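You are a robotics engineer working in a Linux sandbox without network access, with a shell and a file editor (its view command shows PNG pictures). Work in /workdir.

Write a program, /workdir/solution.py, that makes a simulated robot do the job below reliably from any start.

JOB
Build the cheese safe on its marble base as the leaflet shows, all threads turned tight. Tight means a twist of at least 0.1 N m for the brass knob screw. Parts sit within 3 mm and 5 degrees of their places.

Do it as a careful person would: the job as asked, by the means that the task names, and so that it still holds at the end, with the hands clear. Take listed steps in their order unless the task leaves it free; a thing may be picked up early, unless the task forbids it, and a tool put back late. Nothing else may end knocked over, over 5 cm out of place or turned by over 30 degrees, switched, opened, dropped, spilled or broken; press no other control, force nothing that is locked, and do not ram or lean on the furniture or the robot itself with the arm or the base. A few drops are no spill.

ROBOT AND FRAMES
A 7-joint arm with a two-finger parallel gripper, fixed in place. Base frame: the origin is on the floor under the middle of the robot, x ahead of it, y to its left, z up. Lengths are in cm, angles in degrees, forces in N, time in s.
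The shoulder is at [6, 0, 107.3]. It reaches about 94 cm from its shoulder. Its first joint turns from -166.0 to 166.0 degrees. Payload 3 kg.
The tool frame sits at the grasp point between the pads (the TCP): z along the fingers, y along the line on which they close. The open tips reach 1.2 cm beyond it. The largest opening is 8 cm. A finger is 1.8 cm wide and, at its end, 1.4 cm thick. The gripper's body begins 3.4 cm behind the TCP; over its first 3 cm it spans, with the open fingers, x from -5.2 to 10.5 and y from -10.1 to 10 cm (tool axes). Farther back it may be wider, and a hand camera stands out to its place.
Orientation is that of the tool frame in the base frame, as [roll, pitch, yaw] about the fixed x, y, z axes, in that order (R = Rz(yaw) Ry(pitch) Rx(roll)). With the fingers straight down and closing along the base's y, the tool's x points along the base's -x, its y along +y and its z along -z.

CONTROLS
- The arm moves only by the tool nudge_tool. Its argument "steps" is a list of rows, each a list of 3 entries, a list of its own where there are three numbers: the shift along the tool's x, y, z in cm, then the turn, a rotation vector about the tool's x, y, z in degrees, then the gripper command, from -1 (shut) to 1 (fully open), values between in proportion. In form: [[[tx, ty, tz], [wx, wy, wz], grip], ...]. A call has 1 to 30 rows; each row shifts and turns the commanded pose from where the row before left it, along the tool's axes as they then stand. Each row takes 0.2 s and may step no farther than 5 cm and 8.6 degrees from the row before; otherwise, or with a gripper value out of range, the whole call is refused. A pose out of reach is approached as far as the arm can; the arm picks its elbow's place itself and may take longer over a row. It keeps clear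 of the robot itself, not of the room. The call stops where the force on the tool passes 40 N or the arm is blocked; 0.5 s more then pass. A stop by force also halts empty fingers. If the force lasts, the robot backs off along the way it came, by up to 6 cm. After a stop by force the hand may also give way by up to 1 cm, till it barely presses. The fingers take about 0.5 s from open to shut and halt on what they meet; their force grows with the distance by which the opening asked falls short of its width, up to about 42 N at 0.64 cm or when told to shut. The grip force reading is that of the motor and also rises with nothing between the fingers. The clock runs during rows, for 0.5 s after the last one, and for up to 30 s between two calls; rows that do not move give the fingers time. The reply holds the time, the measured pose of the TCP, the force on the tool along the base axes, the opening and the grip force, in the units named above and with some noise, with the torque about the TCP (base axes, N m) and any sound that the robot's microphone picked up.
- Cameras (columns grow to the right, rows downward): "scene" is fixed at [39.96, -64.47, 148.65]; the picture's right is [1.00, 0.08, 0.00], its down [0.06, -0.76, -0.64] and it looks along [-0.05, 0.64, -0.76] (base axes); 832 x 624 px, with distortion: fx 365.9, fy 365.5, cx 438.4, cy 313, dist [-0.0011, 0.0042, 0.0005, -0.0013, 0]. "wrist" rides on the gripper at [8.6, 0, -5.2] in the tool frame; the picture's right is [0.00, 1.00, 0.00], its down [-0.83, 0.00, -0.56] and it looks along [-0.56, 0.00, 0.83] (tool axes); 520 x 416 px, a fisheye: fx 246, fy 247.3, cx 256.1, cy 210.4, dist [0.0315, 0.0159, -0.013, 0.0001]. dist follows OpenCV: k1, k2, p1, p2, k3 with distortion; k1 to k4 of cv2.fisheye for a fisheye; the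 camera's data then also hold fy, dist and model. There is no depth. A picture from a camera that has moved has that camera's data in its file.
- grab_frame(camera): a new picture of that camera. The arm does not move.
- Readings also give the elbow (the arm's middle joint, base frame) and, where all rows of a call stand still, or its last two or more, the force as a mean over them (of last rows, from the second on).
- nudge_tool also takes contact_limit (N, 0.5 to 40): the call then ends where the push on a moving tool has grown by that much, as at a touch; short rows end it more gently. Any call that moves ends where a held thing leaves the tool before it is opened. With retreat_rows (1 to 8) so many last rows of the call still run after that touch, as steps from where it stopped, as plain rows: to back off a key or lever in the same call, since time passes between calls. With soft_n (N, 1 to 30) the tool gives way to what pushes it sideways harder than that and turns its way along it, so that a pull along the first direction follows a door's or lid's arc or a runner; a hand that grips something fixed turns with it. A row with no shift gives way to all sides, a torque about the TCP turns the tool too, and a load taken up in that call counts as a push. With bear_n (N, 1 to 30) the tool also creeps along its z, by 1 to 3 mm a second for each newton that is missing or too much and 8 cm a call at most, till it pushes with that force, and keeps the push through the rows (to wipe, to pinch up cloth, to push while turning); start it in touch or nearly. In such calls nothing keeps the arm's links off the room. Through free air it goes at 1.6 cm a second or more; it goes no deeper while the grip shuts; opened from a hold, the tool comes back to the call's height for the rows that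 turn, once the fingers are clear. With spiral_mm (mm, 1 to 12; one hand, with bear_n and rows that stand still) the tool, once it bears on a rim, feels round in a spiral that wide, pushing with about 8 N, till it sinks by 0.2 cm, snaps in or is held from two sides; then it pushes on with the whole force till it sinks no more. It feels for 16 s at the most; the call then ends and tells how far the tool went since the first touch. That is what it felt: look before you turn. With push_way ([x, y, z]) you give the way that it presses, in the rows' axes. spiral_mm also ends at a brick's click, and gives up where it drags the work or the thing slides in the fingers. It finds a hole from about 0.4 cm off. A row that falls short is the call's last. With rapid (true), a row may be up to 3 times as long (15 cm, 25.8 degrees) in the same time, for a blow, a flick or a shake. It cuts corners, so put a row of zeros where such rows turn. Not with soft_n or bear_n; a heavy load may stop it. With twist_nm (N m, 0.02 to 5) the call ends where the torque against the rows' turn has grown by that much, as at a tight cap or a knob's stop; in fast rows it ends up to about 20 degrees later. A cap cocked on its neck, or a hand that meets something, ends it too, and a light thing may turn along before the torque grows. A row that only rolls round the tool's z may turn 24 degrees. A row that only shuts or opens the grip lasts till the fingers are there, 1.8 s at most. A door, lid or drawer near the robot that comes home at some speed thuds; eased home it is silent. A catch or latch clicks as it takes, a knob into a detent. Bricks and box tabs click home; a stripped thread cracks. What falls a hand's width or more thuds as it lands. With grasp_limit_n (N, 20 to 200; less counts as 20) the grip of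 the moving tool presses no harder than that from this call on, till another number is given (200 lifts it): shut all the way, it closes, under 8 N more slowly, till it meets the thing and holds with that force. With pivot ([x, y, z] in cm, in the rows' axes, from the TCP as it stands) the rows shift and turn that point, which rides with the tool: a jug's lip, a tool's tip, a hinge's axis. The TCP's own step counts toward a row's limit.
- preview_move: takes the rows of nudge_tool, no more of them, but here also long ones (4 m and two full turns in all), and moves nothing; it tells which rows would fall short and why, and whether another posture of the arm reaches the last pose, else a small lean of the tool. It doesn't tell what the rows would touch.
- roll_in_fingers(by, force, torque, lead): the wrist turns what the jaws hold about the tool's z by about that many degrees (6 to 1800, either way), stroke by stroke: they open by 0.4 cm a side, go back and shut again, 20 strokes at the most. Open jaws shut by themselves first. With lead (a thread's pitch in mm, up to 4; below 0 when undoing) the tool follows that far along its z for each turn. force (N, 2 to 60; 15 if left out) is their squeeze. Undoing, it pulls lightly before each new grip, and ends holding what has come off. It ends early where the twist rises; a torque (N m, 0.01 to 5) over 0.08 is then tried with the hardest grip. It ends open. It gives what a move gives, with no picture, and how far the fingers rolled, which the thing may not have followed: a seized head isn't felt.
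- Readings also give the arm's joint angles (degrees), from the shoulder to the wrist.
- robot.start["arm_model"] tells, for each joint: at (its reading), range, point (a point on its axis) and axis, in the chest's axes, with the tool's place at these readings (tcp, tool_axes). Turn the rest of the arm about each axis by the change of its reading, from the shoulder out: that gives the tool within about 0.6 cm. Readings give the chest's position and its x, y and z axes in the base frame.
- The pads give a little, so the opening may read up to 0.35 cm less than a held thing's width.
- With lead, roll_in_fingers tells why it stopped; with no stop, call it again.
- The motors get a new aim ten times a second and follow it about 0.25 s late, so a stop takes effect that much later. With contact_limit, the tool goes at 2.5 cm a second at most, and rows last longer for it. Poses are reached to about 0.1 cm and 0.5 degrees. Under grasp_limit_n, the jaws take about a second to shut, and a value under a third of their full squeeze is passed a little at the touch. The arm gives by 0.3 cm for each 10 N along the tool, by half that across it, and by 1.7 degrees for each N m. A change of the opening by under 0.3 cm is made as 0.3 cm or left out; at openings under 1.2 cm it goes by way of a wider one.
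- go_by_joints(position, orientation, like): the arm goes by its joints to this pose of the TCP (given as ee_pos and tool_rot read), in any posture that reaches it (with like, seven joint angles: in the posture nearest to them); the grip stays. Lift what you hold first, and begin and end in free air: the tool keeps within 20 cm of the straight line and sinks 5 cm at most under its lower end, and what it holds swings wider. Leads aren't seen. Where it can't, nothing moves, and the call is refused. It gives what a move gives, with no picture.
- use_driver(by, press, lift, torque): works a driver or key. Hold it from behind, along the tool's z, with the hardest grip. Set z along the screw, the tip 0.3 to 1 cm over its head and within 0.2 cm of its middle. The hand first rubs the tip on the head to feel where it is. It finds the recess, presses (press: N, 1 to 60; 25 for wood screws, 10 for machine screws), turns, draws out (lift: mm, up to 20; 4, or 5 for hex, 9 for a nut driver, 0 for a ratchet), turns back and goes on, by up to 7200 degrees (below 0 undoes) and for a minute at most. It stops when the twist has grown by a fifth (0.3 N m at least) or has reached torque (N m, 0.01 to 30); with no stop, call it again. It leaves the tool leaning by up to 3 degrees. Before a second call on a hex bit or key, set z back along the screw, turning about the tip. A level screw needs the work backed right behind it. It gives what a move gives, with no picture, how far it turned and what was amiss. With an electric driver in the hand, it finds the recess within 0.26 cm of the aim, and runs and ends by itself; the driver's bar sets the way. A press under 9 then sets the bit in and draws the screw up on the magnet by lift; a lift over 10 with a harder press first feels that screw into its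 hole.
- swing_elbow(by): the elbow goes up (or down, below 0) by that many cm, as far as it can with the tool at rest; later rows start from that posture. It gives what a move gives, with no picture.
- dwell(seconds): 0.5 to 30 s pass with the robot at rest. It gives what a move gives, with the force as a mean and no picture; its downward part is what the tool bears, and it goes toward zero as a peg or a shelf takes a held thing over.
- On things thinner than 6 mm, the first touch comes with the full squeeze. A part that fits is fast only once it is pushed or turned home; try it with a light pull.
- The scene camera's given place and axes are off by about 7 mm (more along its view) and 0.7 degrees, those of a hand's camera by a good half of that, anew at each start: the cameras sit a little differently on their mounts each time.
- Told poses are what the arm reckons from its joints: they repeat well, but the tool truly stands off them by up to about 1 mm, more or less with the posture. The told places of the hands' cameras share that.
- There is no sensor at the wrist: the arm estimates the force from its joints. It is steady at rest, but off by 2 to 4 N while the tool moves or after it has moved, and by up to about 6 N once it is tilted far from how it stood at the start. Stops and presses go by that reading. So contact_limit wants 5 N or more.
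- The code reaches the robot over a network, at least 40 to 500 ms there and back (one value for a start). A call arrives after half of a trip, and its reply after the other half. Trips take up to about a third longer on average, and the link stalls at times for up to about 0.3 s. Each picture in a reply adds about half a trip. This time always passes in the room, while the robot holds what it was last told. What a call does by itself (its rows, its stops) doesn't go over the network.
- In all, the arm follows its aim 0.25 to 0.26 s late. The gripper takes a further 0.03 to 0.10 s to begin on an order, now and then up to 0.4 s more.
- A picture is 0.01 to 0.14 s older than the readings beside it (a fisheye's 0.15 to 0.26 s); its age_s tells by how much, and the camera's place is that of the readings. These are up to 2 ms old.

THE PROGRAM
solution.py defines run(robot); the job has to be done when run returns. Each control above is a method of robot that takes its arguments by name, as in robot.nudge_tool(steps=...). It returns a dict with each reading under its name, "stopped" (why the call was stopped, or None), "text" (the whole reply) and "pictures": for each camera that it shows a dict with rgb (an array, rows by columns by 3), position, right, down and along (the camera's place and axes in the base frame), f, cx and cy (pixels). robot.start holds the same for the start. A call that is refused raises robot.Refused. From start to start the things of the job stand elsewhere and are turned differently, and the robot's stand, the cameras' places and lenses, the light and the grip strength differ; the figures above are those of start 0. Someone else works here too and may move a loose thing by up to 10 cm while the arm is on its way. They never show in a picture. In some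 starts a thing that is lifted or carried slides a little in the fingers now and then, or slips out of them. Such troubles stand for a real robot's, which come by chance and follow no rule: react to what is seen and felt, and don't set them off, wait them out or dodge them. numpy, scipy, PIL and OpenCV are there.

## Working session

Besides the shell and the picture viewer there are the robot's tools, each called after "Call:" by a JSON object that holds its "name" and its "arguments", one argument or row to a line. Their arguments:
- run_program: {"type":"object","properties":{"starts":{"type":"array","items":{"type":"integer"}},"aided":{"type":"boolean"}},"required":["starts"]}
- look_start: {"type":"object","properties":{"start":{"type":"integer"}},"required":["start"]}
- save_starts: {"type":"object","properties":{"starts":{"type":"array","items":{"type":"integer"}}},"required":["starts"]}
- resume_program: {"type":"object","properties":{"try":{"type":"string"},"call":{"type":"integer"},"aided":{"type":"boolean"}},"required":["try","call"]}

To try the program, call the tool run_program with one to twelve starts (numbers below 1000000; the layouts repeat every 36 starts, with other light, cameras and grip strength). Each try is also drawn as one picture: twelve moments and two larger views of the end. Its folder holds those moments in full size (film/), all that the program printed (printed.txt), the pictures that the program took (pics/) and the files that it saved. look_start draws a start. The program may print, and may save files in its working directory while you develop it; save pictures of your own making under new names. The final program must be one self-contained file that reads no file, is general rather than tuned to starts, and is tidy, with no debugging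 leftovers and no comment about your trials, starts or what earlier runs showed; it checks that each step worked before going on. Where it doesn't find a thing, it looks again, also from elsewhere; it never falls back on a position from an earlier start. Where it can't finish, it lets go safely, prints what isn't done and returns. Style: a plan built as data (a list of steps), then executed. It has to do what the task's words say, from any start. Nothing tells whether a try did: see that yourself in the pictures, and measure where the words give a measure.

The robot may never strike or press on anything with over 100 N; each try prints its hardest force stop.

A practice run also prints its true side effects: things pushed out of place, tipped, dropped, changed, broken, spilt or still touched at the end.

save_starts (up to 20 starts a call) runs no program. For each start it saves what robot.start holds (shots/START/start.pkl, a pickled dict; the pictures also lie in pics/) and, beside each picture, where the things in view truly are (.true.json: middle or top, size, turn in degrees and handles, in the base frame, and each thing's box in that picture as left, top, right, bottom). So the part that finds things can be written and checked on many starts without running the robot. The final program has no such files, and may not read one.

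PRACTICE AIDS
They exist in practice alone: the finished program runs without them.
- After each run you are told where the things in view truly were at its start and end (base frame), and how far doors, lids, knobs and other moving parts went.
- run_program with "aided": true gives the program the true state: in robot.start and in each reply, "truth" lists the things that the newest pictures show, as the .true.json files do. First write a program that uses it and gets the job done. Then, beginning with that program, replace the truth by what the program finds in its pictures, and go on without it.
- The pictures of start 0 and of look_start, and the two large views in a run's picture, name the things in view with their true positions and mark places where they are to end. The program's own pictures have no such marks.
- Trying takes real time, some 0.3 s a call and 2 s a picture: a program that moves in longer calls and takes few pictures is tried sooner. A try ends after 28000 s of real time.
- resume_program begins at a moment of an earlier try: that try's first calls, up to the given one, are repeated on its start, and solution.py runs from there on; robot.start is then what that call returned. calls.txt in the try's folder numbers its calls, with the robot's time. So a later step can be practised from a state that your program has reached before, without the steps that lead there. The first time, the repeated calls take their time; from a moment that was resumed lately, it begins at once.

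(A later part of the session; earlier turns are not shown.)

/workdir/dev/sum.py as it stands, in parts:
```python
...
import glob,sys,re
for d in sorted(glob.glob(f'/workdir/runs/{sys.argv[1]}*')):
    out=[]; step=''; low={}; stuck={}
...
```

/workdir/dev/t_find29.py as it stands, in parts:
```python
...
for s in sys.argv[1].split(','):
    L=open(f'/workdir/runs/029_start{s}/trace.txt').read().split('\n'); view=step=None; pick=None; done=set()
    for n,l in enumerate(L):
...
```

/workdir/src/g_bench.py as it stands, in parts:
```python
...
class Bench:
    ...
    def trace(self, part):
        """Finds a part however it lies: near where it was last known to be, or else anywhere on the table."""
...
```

Call:
{"name": "run_program", "arguments": {
  "starts": [13,14,15,16,17,18,21,22],
  "aided": true
}}

```text
start 13: the program ran to its end; ended at 1493 s after 544 calls; force stops 0; side effects: none; picture: runs/052_start13/film.png
truly, at the start (base frame, cm): marble base middle [52.2, 50.9, 82.1], turned -49.0 degrees; beech spacer sleeve middle [41.5, 40.3, 76.1], turned 65.0 degrees; round cheese shelf middle [30.4, 56.2, 75.1], turned 117.0 degrees; grooved post middle [13.9, 67.7, 80.8], turned -58.0 degrees; grooved post middle [17.0, 62.6, 80.8], turned -58.0 degrees; grooved post middle [22.2, 65.7, 80.8], turned -58.0 degrees; grooved post middle [19.0, 70.9, 80.8], turned -58.0 degrees; gauze panel middle [63.2, 33.0, 79.7], turned -43.0 degrees; gauze panel middle [65.9, 35.9, 79.7], turned -43.0 degrees; gauze panel middle [68.6, 38.9, 79.7], turned -43.0 degrees; gauze panel middle [71.3, 41.8, 79.7], turned -43.0 degrees; green safe roof middle [41.6, 75.1, 75.4], turned 104.0 degrees; white china knob middle [62.4, 15.7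, 75.0], turned 101.0 degrees; post holder middle [18.0, 66.7, 75.1], turned -58.0 degrees
truly, at the end (base frame, cm): marble base middle [52.2, 50.9, 82.1], turned -49.0 degrees; beech spacer sleeve middle [52.2, 50.8, 78.3], turned 76.0 degrees; round cheese shelf middle [52.3, 50.8, 81.5], turned 62.0 degrees; grooved post middle [51.6, 41.0, 80.8], turned 41.0 degrees; grooved post middle [52.9, 60.8, 80.8], turned -139.0 degrees; grooved post middle [42.4, 51.6, 80.8], turned -49.0 degrees; grooved post middle [62.1, 50.2, 80.8], turned 131.0 degrees; gauze panel middle [47.7, 56.2, 81.1], turned 41.0 degrees; gauze panel middle [56.8, 45.6, 81.1], turned 41.0 degrees; gauze panel middle [57.5, 55.6, 81.1], turned 131.0 degrees; green safe roof middle [52.2, 50.9, 87.6], turned 41.0 degrees; white china knob middle [52.2, 50.9, 90.0], turned 135.0 degrees; brass knob screw middle [52.2, 50.9, 90.5], turned -10.0 degrees; cross screwdriver middle [74.7, 23.0, 84.8], turned -124.0 degrees; screwdriver holder middle [73.2, 20.6, 76.2], turned -34.0 degrees; panel holder middle [67.3, 37.4, 75.3], turned -43.0 degrees
put on the roof: the base was not found again
put on the roof: the base was not found again
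The cheese safe is built.

start 14: the program ran to its end; ended at 1156 s after 411 calls; force stops 1, the hardest at 40 N; side effects: none; picture: runs/052_start14/film.png
truly, at the start (base frame, cm): marble base middle [40.4, 54.5, 82.1], turned 141.0 degrees; beech spacer sleeve middle [59.7, 13.1, 76.1], turned 38.0 degrees; round cheese shelf middle [17.8, 58.4, 75.1], turned -66.0 degrees; grooved post middle [2.5, 69.9, 80.8], turned -51.0 degrees; grooved post middle [6.3, 65.2, 80.8], turned -51.0 degrees; grooved post middle [11.0, 69.0, 80.8], turned -51.0 degrees; grooved post middle [7.2, 73.7, 80.8], turned -51.0 degrees; gauze panel middle [44.0, 30.0, 79.7], turned -51.0 degrees; gauze panel middle [47.1, 32.5, 79.7], turned -51.0 degrees; gauze panel middle [50.2, 35.1, 79.7], turned -51.0 degrees; gauze panel middle [53.3, 37.6, 79.7], turned -51.0 degrees; green safe roof middle [27.8, 76.9, 75.4], turned -132.0 degrees; white china knob middle [30.5, 44.0, 75.0], turned 156.0 degrees; brass knob screw middle [63.9, 23.9, 78.0], turned -43.0 degrees; panel holder middle [48.6, 33.8, 75.3], turned -51.0 degrees; cross screwdriver middle [67.8, 28.2, 84.8], turned -137.0 degrees
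truly, at the end (base frame, cm): marble base middle [40.4, 54.5, 82.1], turned 141.0 degrees; grooved post middle [41.5, 44.6, 80.8], turned 51.0 degrees; grooved post middle [50.2, 55.6, 80.8], turned 141.0 degrees; gauze panel middle [45.8, 50.1, 81.1], turned 52.0 degrees; green safe roof middle [40.5, 54.5, 87.6], turned -129.0 degrees; white china knob middle [40.5, 54.5, 90.0], turned 147.0 degrees; brass knob screw middle [46.5, 38.0, 77.0], turned -11.0 degrees; panel holder middle [48.6, 33.8, 75.3], turned -51.0 degrees; cross screwdriver middle [67.8, 28.2, 84.8], turned -137.0 degrees; screwdriver holder middle [65.9, 26.2, 76.2], turned -43.0 degrees; leaflet middle [67.4, 68.5, 87.3], turned -55.0 degrees
run the screw into the knob: it slipped out of the fingers
run the screw into the knob: the fingers missed the screw
run the screw into the knob: the hand cannot get at the screw
run the screw into the knob: the hand cannot get at the screw
run the screw into the knob: the hand cannot get at the screw
run the screw into the knob: the hand cannot get at the screw
run the screw into the knob: the hand cannot get at the screw
run the screw into the knob: the hand cannot get at the screw
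Not done: run the screw into the knob; tighten the screw; put the screwdriver back; push its block back.

start 15: the program ran to its end; ended at 1567 s after 515 calls; force stops 0; side effects: none; picture: runs/052_start15/film.png
truly, at the start (base frame, cm): marble base middle [47.6, 46.4, 82.1], turned 138.0 degrees; beech spacer sleeve middle [42.8, 32.1, 76.1], turned -180.0 degrees; round cheese shelf middle [26.7, 56.3, 75.1], turned -41.0 degrees; grooved post middle [11.5, 65.1, 80.8], turned -51.0 degrees; grooved post middle [15.3, 60.5, 80.8], turned -51.0 degrees; grooved post middle [20.0, 64.3, 80.8], turned -51.0 degrees; grooved post middle [16.2, 68.9, 80.8], turned -51.0 degrees; gauze panel middle [60.8, 32.8, 79.7], turned -44.0 degrees; gauze panel middle [63.6, 35.7, 79.7], turned -44.0 degrees; gauze panel middle [66.4, 38.5, 79.7], turned -44.0 degrees; gauze panel middle [69.2, 41.4, 79.7], turned -44.0 degrees; green safe roof middle [35.9, 76.8, 75.4], turned 26.0 degrees; white china knob middle [59.4, 19.0, 75.0], turned 116.0 degrees; brass knob screw middle [72.7, 20.7, 78.0], turned -18.0 degrees; post holder middle [15.8, 64.7, 75.1], turned -51.0 degrees
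truly, at the end (base frame, cm): marble base middle [47.6, 46.4, 82.1], turned 138.0 degrees; beech spacer sleeve middle [47.5, 46.5, 78.3], turned -163.0 degrees; round cheese shelf middle [47.6, 46.4, 81.5], turned -82.0 degrees; grooved post middle [37.7, 45.9, 80.8], turned -42.0 degrees; grooved post middle [48.1, 36.5, 80.8], turned 48.0 degrees; grooved post middle [57.5, 47.0, 80.8], turned 138.0 degrees; gauze panel middle [42.4, 51.1, 81.1], turned 48.0 degrees; gauze panel middle [42.9, 41.2, 81.1], turned 138.0 degrees; gauze panel middle [52.8, 41.7, 81.1], turned 48.0 degrees; gauze panel middle [52.3, 51.6, 81.1], turned -42.0 degrees; green safe roof middle [47.6, 46.4, 87.6], turned 48.0 degrees; white china knob middle [47.6, 46.4, 90.0], turned 133.0 degrees; brass knob screw middle [47.6, 46.4, 90.5], turned 13.0 degrees; cross screwdriver middle [74.5, 26.2, 84.8], turned -114.0 degrees; screwdriver holder middle [73.6, 23.5, 76.2], turned -18.0 degrees; panel holder middle [65.0, 37.1, 75.3], turned -44.0 degrees
put on the roof: the base was not found again
put on the roof: the base was not found again
The cheese safe is built.

start 16: the program crashed; ended at 1719 s after 663 calls; force stops 0; side effects: cs driver is still touched; picture: runs/052_start16/film.png
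truly, at the start (base frame, cm): marble base middle [46.8, 45.4, 82.1], turned 136.0 degrees; beech spacer sleeve middle [48.8, 21.3, 76.1], turned -74.0 degrees; round cheese shelf middle [24.6, 56.9, 75.1], turned -139.0 degrees; grooved post middle [10.5, 66.2, 80.8], turned -42.0 degrees; grooved post middle [15.0, 62.3, 80.8], turned -42.0 degrees; grooved post middle [19.0, 66.8, 80.8], turned -42.0 degrees; grooved post middle [14.5, 70.7, 80.8], turned -42.0 degrees; gauze panel middle [59.5, 30.0, 79.7], turned -48.0 degrees; gauze panel middle [62.5, 32.6, 79.7], turned -48.0 degrees; gauze panel middle [65.5, 35.3, 79.7], turned -48.0 degrees; gauze panel middle [68.5, 37.9, 79.7], turned -48.0 degrees; green safe roof middle [35.2, 72.9, 75.4], turned -149.0 degrees; white china knob middle [58.3, 19.2, 75.0], turned -140.0 degrees; brass knob screw middle [69.9, 20.0, 78.0], turned -56.0 degrees; post holder middle [14.7, 66.5, 75.1], turned -42.0 degrees; panel holder middle [64.0, 34.0, 75.3], turned -48.0 degrees
truly, at the end (base frame, cm): marble base middle [46.8, 45.4, 82.1], turned 135.0 degrees; beech spacer sleeve middle [46.8, 45.5, 78.3], turned -59.0 degrees; round cheese shelf middle [46.8, 45.5, 81.5], turned 171.0 degrees; grooved post middle [36.9, 45.4, 80.8], turned -45.0 degrees; grooved post middle [46.9, 35.5, 80.8], turned 45.0 degrees; grooved post middle [56.7, 45.6, 80.8], turned 136.0 degrees; gauze panel middle [41.8, 50.3, 81.1], turned 46.0 degrees; gauze panel middle [41.8, 40.4, 81.1], turned 135.0 degrees; gauze panel middle [51.7, 40.5, 81.1], turned 45.0 degrees; gauze panel middle [51.6, 50.5, 81.1], turned 136.0 degrees; green safe roof middle [46.8, 45.4, 87.6], turned -135.0 degrees; white china knob middle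 [46.7, 45.4, 90.0], turned -126.0 degrees; cross screwdriver middle [73.3, 22.6, 92.1], turned -158.0 degrees; screwdriver holder middle [72.4, 21.7, 76.2], turned -56.0 degrees; panel holder middle [64.0, 33.9, 75.3], turned -48.0 degrees
set post 3: it slipped out of the fingers
tighten the screw: the screw did not come tight
tighten the screw: the driver does not go in
tighten the screw: the driver does not go in
Traceback (most recent call last):
  File "solution.py", line 2599, in run
    _run(robot)
    ~~~~^^^^^^^
  File "solution.py", line 2516, in run
    if not attempt(job, *entry):
           ~~~~~~~^^^^^^^^^^^^^
  File "solution.py", line 2504, in attempt
    job.hands.recover()
    ~~~~~~~~~~~~~~~~~^^
  File "solution.py", line 2579, in _rec
    _recover(self)
    ~~~~~~~~^^^^^^
  File "solution.py", line 2190, in recover
    self.set_down(part)
    ~~~~~~~~~~~~~^^^^^^
  File "solution.py", line 2194, in set_down
    self.insert(part)
    ~~~~~~~~~~~^^^^^^
  File "solution.py", line 2114, in insert
    self.measure_hold(part, view)
    ~~~~~~~~~~~~~~~~~^^^^^^^^^^^^
  File "solution.py", line 2066, in measure_hold
    fit = fit_pose([view], shape, part.pose, play, level, SLID_IN_FINGERS[SLID_IN_FINGERS[:, 2] > -overlap])
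  File "solution.py", line 608, in fit_pose
    others = [refine(start) for start in islice(sweep(views, shape, pose, frame, moves), 3)]
                                         ~~~~~~^^^^^^^^^^^^^^^^^^^^^^^^^^^^^^^^^^^^^^^^^^^^
  File "solution.py", line 581, in sweep
    step = view.sample(uv + 1.5 * normals[pick]) - view.sample(uv - 1.5 * normals[pick])
           ~~~~~~~~~~~^^^^^^^^^^^^^^^^^^^^^^^^^^
  File "solution.py", line 471, in sample
    return cv2.remap(self.image if image is None else image, uv[..., 0], uv[..., 1],
           ~~~~~~~~~^^^^^^^^^^^^^^^^^^^^^^^^^^^^^^^^^^^^^^^^^^^^^^^^^^^^^^^^^^^^^^^^
cv2.error: OpenCV(4.12.0) /io/opencv/modules/imgproc/src/imgwarp.cpp:1703: error: (-215:Assertion failed) !_map1.empty() in function 'remap'

start 17: the program ran to its end; ended at 3503 s after 831 calls; force stops 0; side effects: none; picture: runs/052_start17/film.png
truly, at the start (base frame, cm): marble base middle [49.6, 42.5, 82.1], turned -36.0 degrees; beech spacer sleeve middle [62.1, 53.6, 76.1], turned 179.0 degrees; round cheese shelf middle [29.5, 47.9, 75.1], turned -41.0 degrees; grooved post middle [14.6, 60.2, 80.8], turned -61.0 degrees; grooved post middle [17.5, 54.9, 80.8], turned -61.0 degrees; grooved post middle [22.8, 57.9, 80.8], turned -61.0 degrees; grooved post middle [19.9, 63.1, 80.8], turned -61.0 degrees; gauze panel middle [67.9, 31.0, 79.7], turned -47.0 degrees; gauze panel middle [70.8, 33.7, 79.7], turned -47.0 degrees; gauze panel middle [73.7, 36.4, 79.7], turned -47.0 degrees; gauze panel middle [76.7, 39.1, 79.7], turned -47.0 degrees; green safe roof middle [34.9, 69.4, 75.4], turned 50.0 degrees; white china knob middle [39.4, 32.1, 75.0], turned 93.0 degrees; brass knob screw middle [66.1, 9.3, 78.0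], turned -45.0 degrees; post holder middle [18.7, 59.0, 75.1], turned -61.0 degrees
truly, at the end (base frame, cm): marble base middle [49.6, 42.5, 82.1], turned -36.0 degrees; round cheese shelf middle [49.6, 42.5, 81.5], turned -77.0 degrees; grooved post middle [14.6, 60.2, 80.8], turned -61.0 degrees; grooved post middle [48.0, 52.3, 80.8], turned -125.0 degrees; grooved post middle [21.5, 60.2, 80.9], turned -61.0 degrees; grooved post middle [19.4, 63.9, 80.9], turned -61.0 degrees; gauze panel middle [67.9, 31.0, 79.7], turned -47.0 degrees; gauze panel middle [70.8, 33.7, 79.7], turned -47.0 degrees; gauze panel middle [73.7, 36.4, 79.7], turned -47.0 degrees; gauze panel middle [76.7, 39.1, 79.7], turned -47.0 degrees; green safe roof middle [34.9, 69.4, 75.4], turned 50.0 degrees; white china knob middle [39.4, 32.1, 75.0], turned 93.0 degrees; brass knob screw middle [66.1, 9.3, 78.0], turned -45.0 degrees; cross screwdriver middle [70.2, 13.4, 84.8], turned -139.0 degrees; screwdriver holder middle [68.2, 11.4, 76.2], turned -45.0 degrees
set post 2: it slipped out of the fingers
set post 2: the post was not found again
set post 2: the post was not found again
set post 2: the post was not found again
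set post 2: the post was not found again
set post 2: the post was not found again
set post 2: the post was not found again
set post 2: the post was not found again
Not done: set post 2; set post 3; set post 4; measure the posts; bring the panels within reach; slide in panel 1; slide in panel 2; slide in panel 3; slide in panel 4; put on the roof; put on the knob; bring the screwdriver within reach; run the screw into the knob; tighten the screw; put the screwdriver back; push its block back.

start 18: the program ran to its end; ended at 1658 s after 618 calls; force stops 0; side effects: none; picture: runs/052_start18/film.png
truly, at the start (base frame, cm): marble base middle [51.4, 43.0, 82.1], turned -44.0 degrees; beech spacer sleeve middle [48.5, 20.7, 76.1], turned -142.0 degrees; round cheese shelf middle [30.8, 50.2, 75.1], turned 37.0 degrees; grooved post middle [16.1, 61.6, 80.8], turned -30.0 degrees; grooved post middle [21.3, 58.6, 80.8], turned -30.0 degrees; grooved post middle [24.3, 63.8, 80.8], turned -30.0 degrees; grooved post middle [19.1, 66.8, 80.8], turned -30.0 degrees; gauze panel middle [64.8, 27.5, 79.7], turned -36.0 degrees; gauze panel middle [67.1, 30.7, 79.7], turned -36.0 degrees; gauze panel middle [69.5, 33.9, 79.7], turned -36.0 degrees; gauze panel middle [71.9, 37.2, 79.7], turned -36.0 degrees; green safe roof middle [40.7, 71.4, 75.4], turned -52.0 degrees; white china knob middle [81.7, 21.5, 75.0], turned -25.0 degrees; cross screwdriver middle [69.5, 12.8, 84.8], turned -136.0 degrees; screwdriver holder middle [67.7, 10.7, 76.2], turned -41.0 degrees
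truly, at the end (base frame, cm): marble base middle [51.4, 43.0, 82.1], turned -44.0 degrees; beech spacer sleeve middle [51.5, 43.0, 78.3], turned -126.0 degrees; round cheese shelf middle [51.4, 43.0, 81.5], turned -7.0 degrees; grooved post middle [41.6, 42.9, 80.8], turned -44.0 degrees; grooved post middle [51.3, 52.9, 80.8], turned -134.0 degrees; grooved post middle [51.5, 33.1, 80.8], turned 46.0 degrees; grooved post middle [61.3, 43.1, 80.8], turned 136.0 degrees; gauze panel middle [46.4, 47.9, 81.1], turned 46.0 degrees; gauze panel middle [46.5, 38.0, 81.1], turned -44.0 degrees; gauze panel middle [56.4, 38.1, 81.1], turned 46.0 degrees; gauze panel middle [56.3, 48.0, 81.1], turned -44.0 degrees; green safe roof middle [51.5, 43.0, 87.6], turned -44.0 degrees; white china knob middle [51.4, 43.0, 90.0], turned -100.0 degrees; brass knob screw middle [51.4, 43.0, 90.5], turned 3.0 degrees; cross screwdriver middle [69.7, 12.6, 84.8], turned -149.0 degrees; screwdriver holder middle [67.7, 10.7, 76.2], turned -41.0 degrees
put on the roof: the base was not found again
put on the roof: the base was not found again
The cheese safe is built.

start 21: the program ran to its end; ended at 1621 s after 760 calls; force stops 0; side effects: none; picture: runs/052_start21/film.png
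truly, at the start (base frame, cm): marble base middle [39.8, 40.4, 82.1], turned -50.0 degrees; beech spacer sleeve middle [54.3, 62.1, 76.1], turned -2.0 degrees; round cheese shelf middle [10.8, 68.4, 75.1], turned -62.0 degrees; grooved post middle [16.5, 52.4, 80.8], turned -56.0 degrees; grooved post middle [19.8, 47.4, 80.8], turned -56.0 degrees; grooved post middle [24.8, 50.7, 80.8], turned -56.0 degrees; grooved post middle [21.5, 55.7, 80.8], turned -56.0 degrees; gauze panel middle [53.6, 25.9, 79.7], turned -55.0 degrees; gauze panel middle [56.8, 28.2, 79.7], turned -55.0 degrees; gauze panel middle [60.1, 30.4, 79.7], turned -55.0 degrees; gauze panel middle [63.4, 32.7, 79.7], turned -55.0 degrees; green safe roof middle [33.7, 64.4, 75.4], turned -49.0 degrees; white china knob middle [45.4, 22.3, 75.0], turned -145.0 degrees; brass knob screw middle [73.9, 18.8, 78.0], turned -26.0 degrees; post holder middle [20.6, 51.5, 75.1], turned -56.0 degrees
truly, at the end (base frame, cm): marble base middle [39.8, 40.4, 82.1], turned -50.0 degrees; round cheese shelf middle [39.8, 40.4, 81.5], turned -87.0 degrees; grooved post middle [30.0, 41.2, 80.8], turned -49.0 degrees; grooved post middle [40.7, 50.3, 80.8], turned -140.0 degrees; grooved post middle [39.1, 30.5, 80.8], turned 40.0 degrees; grooved post middle [49.7, 39.6, 80.8], turned 40.0 degrees; gauze panel middle [35.3, 45.8, 81.1], turned 40.0 degrees; gauze panel middle [34.5, 35.9, 81.1], turned 130.0 degrees; gauze panel middle [59.3, 4.0, 74.3], turned -55.0 degrees; gauze panel middle [63.4, 32.7, 79.7], turned -55.0 degrees; green safe roof middle [33.7, 64.4, 75.4], turned -49.0 degrees; white china knob middle [45.4, 22.3, 75.0], turned -145.0 degrees; brass knob screw middle [73.9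, 18.8, 78.0], turned -26.0 degrees; cross screwdriver middle [76.4, 24.0, 84.8], turned -120.0 degrees; screwdriver holder middle [75.2, 21.5, 76.2], turned -26.0 degrees; panel holder middle [58.5, 29.3, 75.3], turned -55.0 degrees
slide in panel 3: the panel does not go in
slide in panel 3: the panel does not go in
slide in panel 3: the panel does not go in
slide in panel 3: the panel does not go in
slide in panel 3: the panel does not go in
slide in panel 3: the panel does not go in
slide in panel 3: the panel does not go in
slide in panel 3: the panel does not go in
Not done: slide in panel 3; slide in panel 4; put on the roof; put on the knob; bring the screwdriver within reach; run the screw into the knob; tighten the screw; put the screwdriver back; push its block back.

start 22: the program ran to its end; ended at 1343 s after 489 calls; force stops 0; side effects: none; picture: runs/052_start22/film.png
truly, at the start (base frame, cm): marble base middle [46.7, 39.6, 82.1], turned -45.0 degrees; beech spacer sleeve middle [53.2, 10.0, 76.1], turned -38.0 degrees; round cheese shelf middle [26.0, 43.8, 75.1], turned 29.0 degrees; grooved post middle [11.9, 55.2, 80.8], turned -36.0 degrees; grooved post middle [16.7, 51.6, 80.8], turned -36.0 degrees; grooved post middle [20.2, 56.5, 80.8], turned -36.0 degrees; grooved post middle [15.4, 60.0, 80.8], turned -36.0 degrees; gauze panel middle [62.7, 25.0, 79.7], turned -39.0 degrees; gauze panel middle [65.2, 28.1, 79.7], turned -39.0 degrees; gauze panel middle [67.7, 31.3, 79.7], turned -39.0 degrees; gauze panel middle [70.2, 34.4, 79.7], turned -39.0 degrees; green safe roof middle [30.5, 68.8, 75.4], turned 124.0 degrees; white china knob middle [51.7, 20.6, 75.0], turned 133.0 degrees; post holder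 middle [16.1, 55.8, 75.1], turned -36.0 degrees; panel holder middle [66.5, 29.7, 75.3], turned -39.0 degrees; leaflet middle [74.5, 55.0, 87.3], turned -47.0 degrees
truly, at the end (base frame, cm): marble base middle [41.3, 35.1, 82.1], turned -45.0 degrees; round cheese shelf middle [41.3, 35.1, 81.5], turned -16.0 degrees; grooved post middle [31.4, 35.1, 80.8], turned -45.0 degrees; grooved post middle [41.2, 25.1, 80.8], turned 45.0 degrees; grooved post middle [51.2, 35.0, 80.8], turned 135.0 degrees; gauze panel middle [36.3, 40.0, 81.1], turned 45.0 degrees; gauze panel middle [36.3, 30.1, 81.1], turned 135.0 degrees; gauze panel middle [46.2, 30.1, 81.1], turned 45.0 degrees; gauze panel middle [46.3, 39.9, 81.1], turned -45.0 degrees; green safe roof middle [41.3, 35.0, 87.6], turned 135.0 degrees; white china knob middle [41.3, 35.1, 90.0], turned 48.0 degrees; cross screwdriver middle [73.4, 17.0, 84.8], turned -114.0 degrees; screwdriver holder middle [72.5, 14.3, 76.2], turned -20.0 degrees; panel holder middle [66.5, 29.7, 75.3], turned -39.0 degrees
find the base: the base could not be measured
run the screw into the knob: it slipped out of the fingers
run the screw into the knob: the hand cannot get at the screw
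run the screw into the knob: the hand cannot get at the screw
run the screw into the knob: the hand cannot get at the screw
run the screw into the knob: the hand cannot get at the screw
run the screw into the knob: the hand cannot get at the screw
run the screw into the knob: the hand cannot get at the screw
run the screw into the knob: the hand cannot get at the screw
Not done: run the screw into the knob; tighten the screw; put the screwdriver back; push its block back.
```

```bash
cd /workdir; python3 dev/sum.py 052 | cut -c1-210
```

```text
== 052_start13 last: take the hand away 543 stuck {'set post 4': 2}
    [find the parts] table 0.94 [61.64 61.48 73.94] 134.93
    [slide the shelf over the rod] MOVED shelf [30.4 56.2 75.1] -> [29.2 59. 75.1] calls 65 66
    [slide the shelf over the rod] fit26 shelf q0.29 n99 [-1.43, 1.21, -0.0, 0.0, 0.0, 1.5]  T [-0.19 -1.64 -0.06] -104 tilt 0
    [slide the shelf over the rod] fit27 shelf q0.44 n104 [0.11, 1.13, -0.0, 0.0, 0.0, -4.5]  T [ 1.34 -1.72 -0.06] -110 tilt 0
    ...
    [put on the knob] fit163 held knob q0.78 n64 [-0.19, -0.31, -0.01, -1.73, 0.96, 0.0]  T [-0.08 -0.33 0.12] -95 tilt 0
    [put on the knob] fit164 held knob q0.83 n66 [0.26, 0.41, -0.23, 2.92, -1.7, -0.0]  T [ 0.14 -0. -0.11] -95 tilt 2
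    [tighten the screw] driven 141.0 the twist has grown -0.04
    [put the screwdriver back] fit188 driver q0.8 n82 [-0.02, -0.04, 0.01, -1.53, 0.7, 0.0]  T [ 0.29 0.24 -0.05] 90 tilt 85
== 052_start14 last: take the hand away 410 stuck {'set post 1': 2}
    [find the parts] table 0.81 [47.36 61.63 73.97] 134.98
    [see how the posts are turned] elbow 5.48
    [put on the roof] down roof [0. 0. 0.] 0 2.65
    [run the screw into the knob] call 345: stopped in row 18: the held thing left the tool; the commanded pose is now the measured on
    ...
    [run the screw into the knob] TROUBLE run the screw into the knob the hand cannot get at the screw
    [run the screw into the knob] TROUBLE run the screw into the knob the hand cannot get at the screw
    [run the screw into the knob] TROUBLE run the screw into the knob the hand cannot get at the screw
    [run the screw into the knob] TROUBLE run the screw into the knob the hand cannot get at the screw
== 052_start15 last: take the hand away 514 stuck {}
    [find the parts] table 0.84 [58.03 58.08 74.06] 135.06
    [see how the posts are turned] elbow 4.16
    [put on the roof] fit117 base q0.0 n0 [0.0, 0.0, 0.0, 0.0, 0.0, 0.0]  T [0.02 0.02 0.03] -90 tilt 0
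    [put on the roof] find again base
    ...
    [put on the roof] guess roof (0.29, 0.95) 528 [36.81 69.43 75.42] 0.17 (0.95, 0.24)
    [put on the roof] TRUTH roof [([36.8, 69.4, 75.4], 30.0, 0)]
    [tighten the screw] driven 109.0 the twist has grown -0.04
    [put the screwdriver back] fit176 driver q0.74 n84 [-0.06, -0.21, -0.05, -2.34, 1.17, 0.0]  T [ 0.18 0.35 -0.01] 96 tilt 85
== 052_start16 last: tighten the screw 398 stuck {'put on the knob': 2, 'tighten the screw': 4}
    [find the parts] table 0.88 [54.43 54.54 74.02] 135.08
    [see how the posts are turned] elbow 5.79
    [set post 3] call 145: stopped in row 6: the held thing left the tool; the commanded pose is now the measured one
    [set post 3] TROUBLE set post 3 it slipped out of the fingers
    ...
    [tighten the screw] fit387 held driver q0.4 n97 [0.18, 0.02, 0.01, -0.0, -0.48, -0.0]  T [ 1.21 0.38 -1.69] 164 tilt 89
    [tighten the screw] down driver [0. 0.2 0. ] 0.0 2.97
    [tighten the screw] fit389 held driver q0.5 n94 [2.04, 1.25, -1.38, 5.62, -8.9, -0.03]  T [ 1.7 0.64 -3.28] 154 tilt 89
    [tighten the screw] down driver [ 0. -0.2 0. ] 0.0 1.13
== 052_start17 last: take the hand away 830 stuck {}
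    [find the parts] table 0.74 [61.41 54.69 74.06] 135.19
    [set post 2] call 122: stopped in row 5: the held thing left the tool; the commanded pose is now the measured one
    [set post 2] TROUBLE set post 2 it slipped out of the fingers
    [set post 2] fit62 post q0.31 n135 [-0.06, 0.01, -0.02, 0.0, -0.0, -0.0]  T [ 1.27 -2.27 -0.07] 1 tilt 31
    ...
    [set post 2] guess post (0.13, 0.45) 463 [84.22 -0.54 75.17] 89.98 (0.31, 0.45, 0.38, 0.19)
    [set post 2] guess post (0.12, 0.2) 429 [ 86.04 -13.67 80.09] 0.21 (0.2, 0.1, 0.16)
    [set post 2] TRUTH post [([21.5, 60.2, 80.9], -61.0, 31), ([19.4, 63.9, 80.9], -61.0, 11)]
    [set post 2] TROUBLE set post 2 the post was not found again
== 052_start18 last: take the hand away 617 stuck {'slide the sleeve over the rod': 3, 'set post 1': 1, 'set post 4': 2, 'put on the knob': 11}
    [find the base] elbow 6.68
    [find the parts] table 0.79 [61.47 54.71 74. ] 135.19
    [see how the posts are turned] elbow 4.61
    [put on the roof] find again base
    ...
    [put on the roof] TRUTH roof [([8.7, 78.5, 75.4], -30.0, 0)]
    [tighten the screw] call 599: turned: 199.0
    [tighten the screw] driven 199.0 None 0.25
    [tighten the screw] driven 54.0 the twist has grown -0.05
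== 052_start21 last: take the hand away 756 stuck {'set post 1': 1, 'slide in panel 3': 4}
    [find the parts] table 0.84 [54.54 54.48 74.03] 134.88
    [set post 1] fit53 held post q0.81 n78 [0.18, -0.09, -0.3, 1.55, 0.91, -0.03]  T [ 0.24 -0.24 -0.32] -0 tilt 0
    [slide in panel 3] fit110 held panel q0.95 n79 [0.31, 0.26, -0.07, 1.44, -1.75, -0.07]  T [ 0.01 0.03 -0.08] 180 tilt 3
    [slide in panel 3] fit114 held panel q0.95 n66 [0.35, 0.3, 0.11, 1.76, -2.04, 0.02]  T [-0.02 0.05 0.17] 180 tilt 2
    ...
    [slide in panel 3] fit340 held panel q0.0 n8 [-0.0, 0.0, 0.0, 0.0, 0.0, 0.0]  T [0.05 0.38 5.43] -178 tilt 2
    [slide in panel 3] fit342 held panel q0.0 n8 [-0.0, 0.0, 0.0, 0.0, 0.0, 0.0]  T [0.08 0.33 5.35] -178 tilt 2
    [slide in panel 3] fit344 held panel q0.0 n8 [0.0, -0.0, 0.0, -0.0, 0.0, -0.0]  T [0.1 0.41 5.42] -178 tilt 2
    [slide in panel 3] TROUBLE slide in panel 3 the panel does not go in
== 052_start22 last: take the hand away 488 stuck {'put on the knob': 3}
    [find the base] MOVED base [46.7 39.6 82.1] -> [41.3 35.1 82.1] calls 37 38
    [find the base] TROUBLE find the base the base could not be measured
    [find the parts] table 0.85 [58.12 50.96 74.02] 134.98
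    [set post 1] elbow 6.07
    ...
    [run the screw into the knob] TROUBLE run the screw into the knob the hand cannot get at the screw
    [run the screw into the knob] TROUBLE run the screw into the knob the hand cannot get at the screw
    [run the screw into the knob] TROUBLE run the screw into the knob the hand cannot get at the screw
    [run the screw into the knob] TROUBLE run the screw into the knob the hand cannot get at the screw
```

```bash
cd /workdir && cat > dev/tr.py <<'E'
"""tr.py RUN 'from text' N [all]: lines of a trace after the first line with the text"""
import sys,glob,re
d=glob.glob(f'/workdir/runs/{sys.argv[1]}')[0]; L=open(d+'/trace.txt').read().split('\n'); i=next(k for k,l in enumerate(L) if sys.argv[2] in l); n=int(sys.argv[3]); out=[]
if n<0: i+=n; n=-2*n
for l in L[i:]:
    l=re.sub(' +',' ',l.strip())
    if l.startswith('view') or l.startswith('.') and len(sys.argv)<5 and 'stopped' not in l: continue
    if l.startswith('.'): l=re.sub(r'stopped in row (\d+): the push on the tool (has )?changed by as much.*',r'TOUCH r\1',l)
    out.append(l[:175])
    if len(out)>=n: break
print('\n'.join(out))
E
python3 dev/tr.py 052_start15 'STEP put on the roof' 22;  python3 dev/tr.py 052_start13 'STEP put on the roof' 9; python3 dev/tr.py 052_start18 'STEP put on the roof' 9
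```

```text
STEP put on the roof call 273 cpu 55
grasp roof yaw 40.0 tilt 15.0 (0.99, 15.0, 0.0) [0. 0. 2.71] to base 0.0
fit 115 roof [74] q0.99 n161 [ 0.01 0.01 -0.02 0. 0. 0.03] | [35.92 76.75 74.04] 25.56 T [ 0.02 -0.05 0.04] -0 tilt 0
fit 116 roof [75] q0.95 n167 [-0.01 0.04 -0.02 0. 0. -0.02] | [35.9 76.79 74.04] 25.54 T [ 0. -0.01 0.04] -0 tilt 0
width roof 4.29
fit 117 base [76] q0.00 n0 [0. 0. 0. 0. 0. 0.] | [47.62 46.42 74.06] 48.15 T [0.02 0.02 0.03] -90 tilt 0
find again base
find base []
fit 118 base [87, 90, 85, 86] q0.32 n122 [-0.88 -0.03 0. 0. 0. 5.51] | [69.62 63.22 74.06] 38.66 T [22.02 16.82 0.03] -99 tilt 0
fit 119 base [83, 85, 84, 86] q0.55 n33 [ 2.17 -0.41 0. 0. 0. -1.26] | [70.17 64.59 74.06] 11.89 T [22.57 18.19 0.03] -126 tilt 0
fit 120 base [85, 84, 86, 80] q0.40 n98 [ 1.03 1.13 0. 0. 0. -3.71] | [67.03 63.88 74.06] 59.44 T [19.43 17.48 0.03] -79 tilt 0
find base []
TROUBLE put on the roof the base was not found again
fit 121 base [93] q0.00 n0 [0. 0. 0. 0. 0. 0.] | [47.62 46.42 74.06] 48.15 T [0.02 0.02 0.03] -90 tilt 0
find again base
find base []
fit 122 base [104, 107, 102, 103] q0.31 n121 [-0.48 -0.73 0. 0. 0. 5.68] | [70.02 62.77 74.06] 38.84 T [22.42 16.37 0.03] -99 tilt 0
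fit 123 base [100, 102, 101, 103] q0.44 n34 [ 0.08 -0.35 0. 0. 0. 6.13] | [68.33 65.15 74.06] 79.28 T [20.73 18.75 0.03] -59 tilt 0
fit 124 base [102, 101, 103, 97] q0.37 n52 [-0.44 -0.1 0. 0. 0. -3.76] | [66.31 62.65 74.06] 59.39 T [18.71 16.25 0.03] -79 tilt 0
find base []
TROUBLE put on the roof the base was not found again
fit 125 held roof [110] q0.90 n131 [ 0.07 0.23 -0.01 3.66 -1.14 -4.24] | [36.9 69.75 79.42] 25.53 T [0.07 0.06 0.01] 1 tilt 4
STEP put on the roof call 296 cpu 59
grasp roof yaw 50.0 tilt 15.0 (0.99, 15.0, 0.0) [0. 0. 2.71] to base 0.0
fit 127 roof [83] q0.99 n163 [-0.06 0.03 -0.03 0. 0. 0.07] | [41.66 75.07 73.91] 14.19 T [ 0.06 -0.03 -0.09] -90 tilt 0
fit 128 roof [84] q0.99 n165 [-0. 0.01 -0. 0. 0. -0. ] | [41.66 75.08 73.94] 14.19 T [ 0.06 -0.02 -0.06] -90 tilt 0
width roof 4.29
fit 129 base [85] q0.00 n0 [ 0. 0. 0. 0. 0. -0.] | [52.24 50.84 73.94] 40.98 T [ 0.04 -0.06 -0.08] 90 tilt 0
find again base
find base []
fit 130 base [92, 95, 89, 91] q0.29 n797 [-1. 0.8 0. 0. 0. -5.21] | [63. 90.55 73.94] 35.77 T [10.8 39.65 -0.08] 85 tilt 0
STEP put on the roof call 293 cpu 58
grasp roof yaw 30.0 tilt 10.0 (0.99, 10.0, 0.0) [0. 0. 2.66] to base 0.0
fit 128 roof [80] q1.00 n166 [ 0.15 -0.05 -0.03 0. 0. 0.13] | [40.73 71.44 73.97] 37.96 T [ 0.03 0.04 -0.03] 90 tilt 0
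fit 129 roof [81] q0.97 n164 [-0.03 -0.01 -0.03 0. 0. 0.07] | [40.7 71.43 73.97] 38.03 T [ 0. 0.03 -0.03] 90 tilt 0
width roof 4.37
fit 130 base [82] q1.00 n12 [ 0.07 -0. -0. 0. 0. -0.01] | [51.55 42.97 74. ] 45.89 T [ 0.15 -0.03 -0.02] 90 tilt 0
find again base
find base []
fit 131 base [96, 87, 92, 91] q0.47 n104 [-0.56 0.28 0. 0. 0. -0.13] | [89.69 56.03 74. ] 75.76 T [38.29 13.03 -0.02] 120 tilt 0
```

```bash
cd /workdir && python3 dev/tr.py 052_start21 'STEP see how the posts' 24 | cut -c1-150;  python3 dev/tr.py 052_start21 'STEP measure the posts' 9 | cut -c1-150; sed -n 1,144p src/c_parts.py
```

```text
STEP see how the posts are turned call 84 cpu 42
fit 31 stand [28] q0.75 n556 [-0.02 -0.02 -0.03 0. 0. -0.21] | [20.66 51.51 74. ] 33.26 T [ 0.06 0.01 -0. ] 89 tilt 0
fit 32 stand [29] q0.75 n557 [-0.02 0.01 -0.04 0. 0. 0.05] | [20.64 51.51 73.99] 33.31 T [ 0.04 0.01 -0.01] 89 tilt 0
fit 33 stand [30] q0.76 n665 [ 0.02 -0.03 -0.02 0. 0. 0.01] | [20.65 51.48 74.01] 33.32 T [ 0.05 -0.02 0.01] 89 tilt 0
fit 34 post [28, 29, 30] q0.77 n344 [ 0.02 -0.05 -0.01 -0.28 -0.15 0.19] | [21.54 55.58 74.82] 33.5 T [ 0.02 -0.09 0.02] 90 tilt 0
fit 35 post [28, 29, 30] q0.69 n372 [ 0.01 -0.07 -0.01 -0.35 -0.1 -0.06] | [21.52 55.56 74.82] 123.26 T [ 0.01 -0.1 0.02] 179 tilt 0
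fit 36 post [28, 29, 30] q0.70 n453 [ 0.01 -0.06 -0.01 -0.31 -0.09 -0. ] | [21.52 55.58 74.82] -146.68 T [ 0.01 -0.09 0.02] -91 tilt 0
fit 37 post [28, 29, 30] q0.77 n425 [ 0.01 -0.04 -0.01 -0.25 -0.11 0.03] | [21.52 55.59 74.82] -56.65 T [ 0.01 -0.08 0.02] -1 tilt 0
fit 38 post [28, 29, 30] q0.73 n368 [ 0.02 0. -0.01 -0.1 -0.01 -0.36] | [16.52 52.34 74.82] 32.96 T [ 0.02 -0.05 0.02] 89 tilt 0
fit 39 post [28, 29, 30] q0.68 n342 [ 0.02 0.01 -0.01 -0.05 -0.02 -0.04] | [16.52 52.35 74.81] 123.28 T [ 0.01 -0.04 0.01] 179 tilt 0
fit 40 post [28, 29, 30] q0.76 n425 [ 0.01 0.02 -0.02 -0.01 -0. 0.11] | [16.51 52.36 74.81] -146.57 T [ 0.01 -0.04 0.01] -91 tilt 0
fit 41 post [28, 29, 30] q0.80 n451 [ 0.02 0.02 -0.02 -0.04 -0. -0.26] | [16.52 52.35 74.81] -56.94 T [ 0.02 -0.04 0.01] -1 tilt 0
fit 42 post [28, 29, 30] q0.71 n429 [-0. 0.03 -0. -0.03 0.05 -0.08] | [19.79 47.35 74.83] 33.24 T [-0. -0.04 0.03] 89 tilt 0
fit 43 post [28, 29, 30] q0.62 n403 [ 0.01 0.03 0. -0.03 0. -0.18] | [19.81 47.35 74.83] 123.14 T [ 0.01 -0.04 0.03] 179 tilt 0
fit 44 post [28, 29, 30] q0.76 n375 [ 0.01 0.04 -0. -0.02 -0. -0.1 ] | [19.8 47.36 74.83] -146.78 T [ 0. -0.04 0.03] -91 tilt 0
fit 45 post [28, 29, 30] q0.87 n401 [-0. 0.03 -0. -0.03 0.05 -0.12] | [19.79 47.36 74.82] -56.8 T [-0. -0.04 0.02] -1 tilt 0
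fit 46 post [28, 29, 30] q0.73 n405 [-0. -0.02 -0.01 -0.17 -0.09 -0.37] | [24.81 50.6 74.82] 32.95 T [-0. -0.08 0.02] 89 tilt 0
fit 47 post [28, 29, 30] q0.64 n429 [ 0. -0.02 -0. -0.18 -0.09 -0.32] | [24.81 50.6 74.83] 123.0 T [ 0. -0.08 0.03] 179 tilt 0
fit 48 post [28, 29, 30] q0.76 n401 [ 0. -0. -0. -0.09 -0.11 -0.38] | [24.81 50.62 74.83] -147.06 T [ 0. -0.07 0.03] -91 tilt 0
fit 49 post [28, 29, 30] q0.86 n377 [ 0. 0. -0.01 -0.08 -0.09 -0.42] | [24.81 50.62 74.82] -57.1 T [-0. -0.07 0.02] -1 tilt 0
STEP set post 1 call 91 cpu 44
grasp post yaw 90.0 tilt 0.0 (0.98, 0.05, 0.05) [ 0. 0. 10.5] to base 0.0
fit 50 stand [31] q0.92 n489 [0.03 0. 0.01 0. 0. 0.06] | [20.68 51.48 74.03] 33.37 T [ 0.08 -0.02 0.03] 89 tilt 0
fit 51 stand [32] q0.86 n376 [-0.02 0.01 -0.01 0. 0. -0.05] | [20.65 51.49 74.02] 33.32 T [ 0.05 -0.01 0.02] 89 tilt 0
STEP measure the posts call 181 cpu 51
fit 80 base [52] q0.80 n880 [ 0.01 -0.04 -0.02 0. 0. 0.03] | [39.83 40.39 74.01] 40.18 T [ 0.03 -0.01 -0.01] 90 tilt 0
fit 81 base [53] q0.80 n880 [-0.02 -0.02 -0.01 0. 0. 0.13] | [39.81 40.36 74.02] 40.31 T [ 0.01 -0.04 -0.01] 90 tilt 0
fit 82 base [54] q0.85 n879 [-0.01 -0.01 -0.03 0. 0. -0.13] | [39.79 40.35 74. ] 40.18 T [-0.01 -0.05 -0.02] 90 tilt 0
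fit 83 post [52, 53, 54] q0.76 n437 [ 0. 0. -0. 0.06 0.18 -0.52] | [49.66 39.52 74.83] 129.66 T [-0.02 -0.09 0.03] 90 tilt 0
fit 84 post [52, 53, 54] q0.85 n465 [ 0. 0. -0. -0.11 0.06 0.12] | [29.93 41.18 74.83] -49.7 T [ 0.04 -0.01 0.03] 0 tilt 0
fit 85 post [52, 53, 54] q0.86 n461 [-0. -0.01 0. 0.18 0.03 -0.76] | [40.62 50.21 74.83] -140.58 T [ 0.03 -0.11 0.03] -1 tilt 0
fit 86 post [52, 53, 54] q0.86 n436 [ 0. 0.01 0. -0.32 0.19 -0.4 ] | [38.97 30.49 74.83] 39.78 T [-0.01 0.02 0.03] -0 tilt 0
STEP bring the panels within reach call 188 cpu 52

# ------------------------------------------------------------------------------------- parts
# Each part's frame has its origin at the middle of its foot.

SLAB, ROD_TOP, SOCKET, SOCKET_FLOOR = 2.2, 16.15, 7.0, 0.8
SLEEVE_HIGH, SHELF_HIGH, POST_HIGH, PANEL_HIGH = 4.2, 2.2, 12.0, 9.9
ROOF_PLATE, ROOF_HIGH, KNOB_HIGH, SCREW_HIGH, BLOCK_HIGH = 1.2, 2.8, 2.0, 1.7, 4.5
PANEL_LONG, BAR, DRIVER_LONG, OVAL = 12.9, 1.4, 20.6, 0.94
RACK_HIGH, SEAT, LEAFLET_SLOPE = 2.6, 0.8, 63.0
ROOF_SEAT, KNOB_SEAT = 12.2, 15.0
TABLE_HALF = np.array([65.0, 36.0])
ROUND, BEECH = ("sleeve", "shelf", "knob"), ("sleeve", "shelf", "post")
CORNERS, PITS = rectangle(2 * SOCKET, 2 * SOCKET), rectangle(6, 6)
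SLOTS = [(0, y) for y in (-6, -2, 2, 6)]


def base_shape():
    shape = Shape().outline(rectangle(18.38, 18.38), SLAB, 0.6, WHITE)
    for x, y in CORNERS:
        shape.outline(rectangle(2.26, 2.26, x, y), SLAB, 0.3, DARK)
    shape.wall([(SLAB + 2, 0.67), (ROD_TOP - 0.3, 0.67)], 0.5)
    return shape.block((-9.2, -9.2, 0), (9.2, 9.2, SLAB)).drum(0.68, SLAB, ROD_TOP)


def sleeve_shape():
    shape = Shape().ring(0.74, SLEEVE_HIGH - 0.1, 24, DARK).ring(1.2, SLEEVE_HIGH, 24)
    shape.ring(0.74, 0, 24, DARK).ring(1.2, 0, 24).wall([(0, 1.2), (SLEEVE_HIGH, 1.2)], 0.3)
    return shape.drum(1.2, 0, SLEEVE_HIGH - 0.1)


def shelf_shape():
    shape = Shape().ring(5.4, 0.6, 60).ring(1.4, SHELF_HIGH, 24).ring(0.73, SHELF_HIGH, 20, DARK)
    return shape.drum(5.4, 0, 0.6).drum(1.4, 0.6, SHELF_HIGH)


def post_shape():
    """Its grooves face along x and y."""
    a, g, d = 1.1, 0.36, 0.5
    section = [(a, a), (g, a), (g, d), (-g, d), (-g, a), (-a, a), (-a, -a), (a, -a),
               (a, -g), (d, -g), (d, g), (a, g)]
    shape = Shape().outline(section, POST_HIGH, 0.2).outline(section, 0, 0.25)
    for x, y in section:
        if max(abs(x), abs(y)) == a:
            shape.line((x, y, 0), (x, y, POST_HIGH), 0.7, -unit([x, y, 0]))
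    for low, high in (((-a, -a), (d, d)), ((-a, -a), (a, -g)), ((-a, -a), (-g, a)), ((g, g), (a, a))):
        shape.block((*low, 0), (*high, POST_HIGH))
    return shape


def panel_shape():
    """It is long along x and thin along y."""
    shape = Shape().outline(rectangle(PANEL_LONG, 0.6), PANEL_HIGH, 0.45, GREEN)
    for x, y in rectangle(PANEL_LONG, 0.6):
        shape.line((x, y, 2), (x, y, PANEL_HIGH), 0.9, -np.sign(x) * X)
    return shape.block((-PANEL_LONG / 2, -0.3, 0), (PANEL_LONG / 2, 0.3, PANEL_HIGH))


def roof_shape():
    shape = Shape().outline(rectangle(18, 18), ROOF_PLATE, 0.6)
    shape.ring(2.2, ROOF_HIGH, 32).ring(0.75, ROOF_HIGH, 24, DARK)
    return shape.block((-9, -9, 0), (9, 9, ROOF_PLATE)).drum(2.2, ROOF_PLATE, ROOF_HIGH)


def knob_shape():
    shape = Shape().ring(0.32, KNOB_HIGH, 16, DARK).ring(1.7, KNOB_HIGH - 0.3, 36).ring(1.4, KNOB_HIGH, 24)
    shape.ring(0.75, 0, 24, DARK).ring(1.68, 0, 24).wall([(0, 1.7), (KNOB_HIGH - 0.3, 1.7)], 0.3, WHITE)
    return shape.drum(1.7, 0, KNOB_HIGH - 0.3).drum(1.4, 0, KNOB_HIGH)


def screw_shape():
    shape = Shape().ring(0.5, SCREW_HIGH - 0.1, 20)
    return shape.drum(0.5, SCREW_HIGH - 0.4, SCREW_HIGH - 0.1).drum(0.25, 0, SCREW_HIGH - 0.4)


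def shank_shape():
    """What shows of the screw while the fingers cover its head."""
    shape = Shape().wall([(0.15, 0.29), (1.05, 0.29)], 0.1).ring(0.28, 0.12, 16).ring(0.5, SCREW_HIGH - 0.4, 24)
    return shape.drum(0.28, 0.12, SCREW_HIGH - 0.4).drum(0.5, SCREW_HIGH - 0.4, SCREW_HIGH - 0.1)


def panel_rim_shape():
    """What shows of a panel that is seen edge on, from over its end toward x."""
    shape, a, t = Shape(), PANEL_LONG / 2, 0.3
    for side in (1, -1):
        shape.line((-a, side * t, PANEL_HIGH), (a, side * t, PANEL_HIGH), 0.9, -side * Y, GREEN)
        shape.line((a, side * t, 0), (a, side * t, PANEL_HIGH), 0.9, -side * Y, GREEN)
    for x, z, inward, contrast in ((a, 0, Z, GREEN), (a, PANEL_HIGH, -X, ANY), (-a, PANEL_HIGH, X, GREEN)):
        shape.line((x, -0.2, z), (x, 0.2, z), 0.03, inward, contrast)
    return shape.block((-a, -t, 0), (a, t, PANEL_HIGH))


def panel_frame_shape():
    """A panel's four bars, from any side."""
    shape, flat = Shape(), Pose(PANEL_HIGH / 2 * Z, turn(90 * X))
    for z in (-0.3, 0.3):
        shape.outline(rectangle(PANEL_LONG, PANEL_HIGH), z, 0.9, GREEN)
        shape.outline(rectangle(PANEL_LONG - 2 * BAR, PANEL_HIGH - 2 * BAR)[::-1], z, 0.9, GREEN)
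    half = np.array([PANEL_LONG / 2, PANEL_HIGH / 2, 0.3])
    for axis in (X, Y):
        inset = (2 * half - BAR) * axis
        shape.block(-half + inset, half).block(-half, half - inset)
    return Shape().include(shape, flat)


def whole_screw_shape():
    return shank_shape().ring(0.5, SCREW_HIGH - 0.1, 20)


def holder_shape(length, width, height):
    shape = Shape().outline(rectangle(length, width), height, 0.4)
    return shape.block((-length / 2, -width / 2, 0), (length / 2, width / 2, height))


def driver_shape():
    """Its origin is its tip. Its handle has flats toward x and y, and is wider along x."""
    shape = Shape().wall([(13.9, 1.5), (14.7, 1.58), (15.5, 1.62), (19.3, 1.63)], 0.4, oval=OVAL)
    shape.wall([(10.8, 1.32), (11.8, 1.27)], 0.3, BLUE, OVAL).wall([(0.8, 0.28), (8, 0.28)], 0.6)
    for z, half_x, half_y in ((10.65, 1.2, 1.11), (12.93, 1.32, 1.22)):
        for out, half in ((X, half_x), (-X, half_x), (Y, half_y), (-Y, half_y)):
            side = np.cross(Z, out)
            shape.line(half * (out - 0.4 * side) + z * Z, half * (out + 0.4 * side) + z * Z, 0.15, -out)
    shape.drum(0.27, 0, 10.6).drum(1.1, 10.65, 14).drum(1.4, 14.5, DRIVER_LONG)
    shape.cloud = np.vstack([shape.cloud, Shape().drum(1.6, 14.5, 20).cloud])
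    return shape


def leaflet_shape():
    """Its origin is the middle of its lower edge, and it leans back along y."""
    up = turn(LEAFLET_SLOPE * X) @ Y
    shape = Shape().line(-21 * X, 21 * X, 1.0, up, WHITE)
    for x in (-21, 21):
        shape.line(x * X, x * X + 29.7 * up, 1.0, -np.sign(x) * X, WHITE)
    return shape.include(Shape().block((-21, 0, -0.2), (21, 29.7, 0)), Pose(R=turn(LEAFLET_SLOPE * X)))


SHAPES = {"leaflet": leaflet_shape(), "base": base_shape(), "sleeve": sleeve_shape(), "shelf": shelf_shape(),
          "post": post_shape(), "panel": panel_shape(), "roof": roof_shape(), "knob": knob_shape(),
          "screw": screw_shape(), "stand": holder_shape(11, 11, 2.2),
          "rack": holder_shape(15, 16, 2.6), "block": holder_shape(6, 11, BLOCK_HIGH),
          "driver": driver_shape()}

TABLE = Shape().outline(rectangle(*2 * TABLE_HALF), 0, 1.5).block((*-TABLE_HALF - 0.2, -9), (*TABLE_HALF + 0.2, 0))
HELD_SHAPES = {**SHAPES, "screw": shank_shape(), "panel": panel_rim_shape()}
FALLEN_SHAPES = {**SHAPES, "screw": whole_screw_shape(), "panel": panel_frame_shape()}
```

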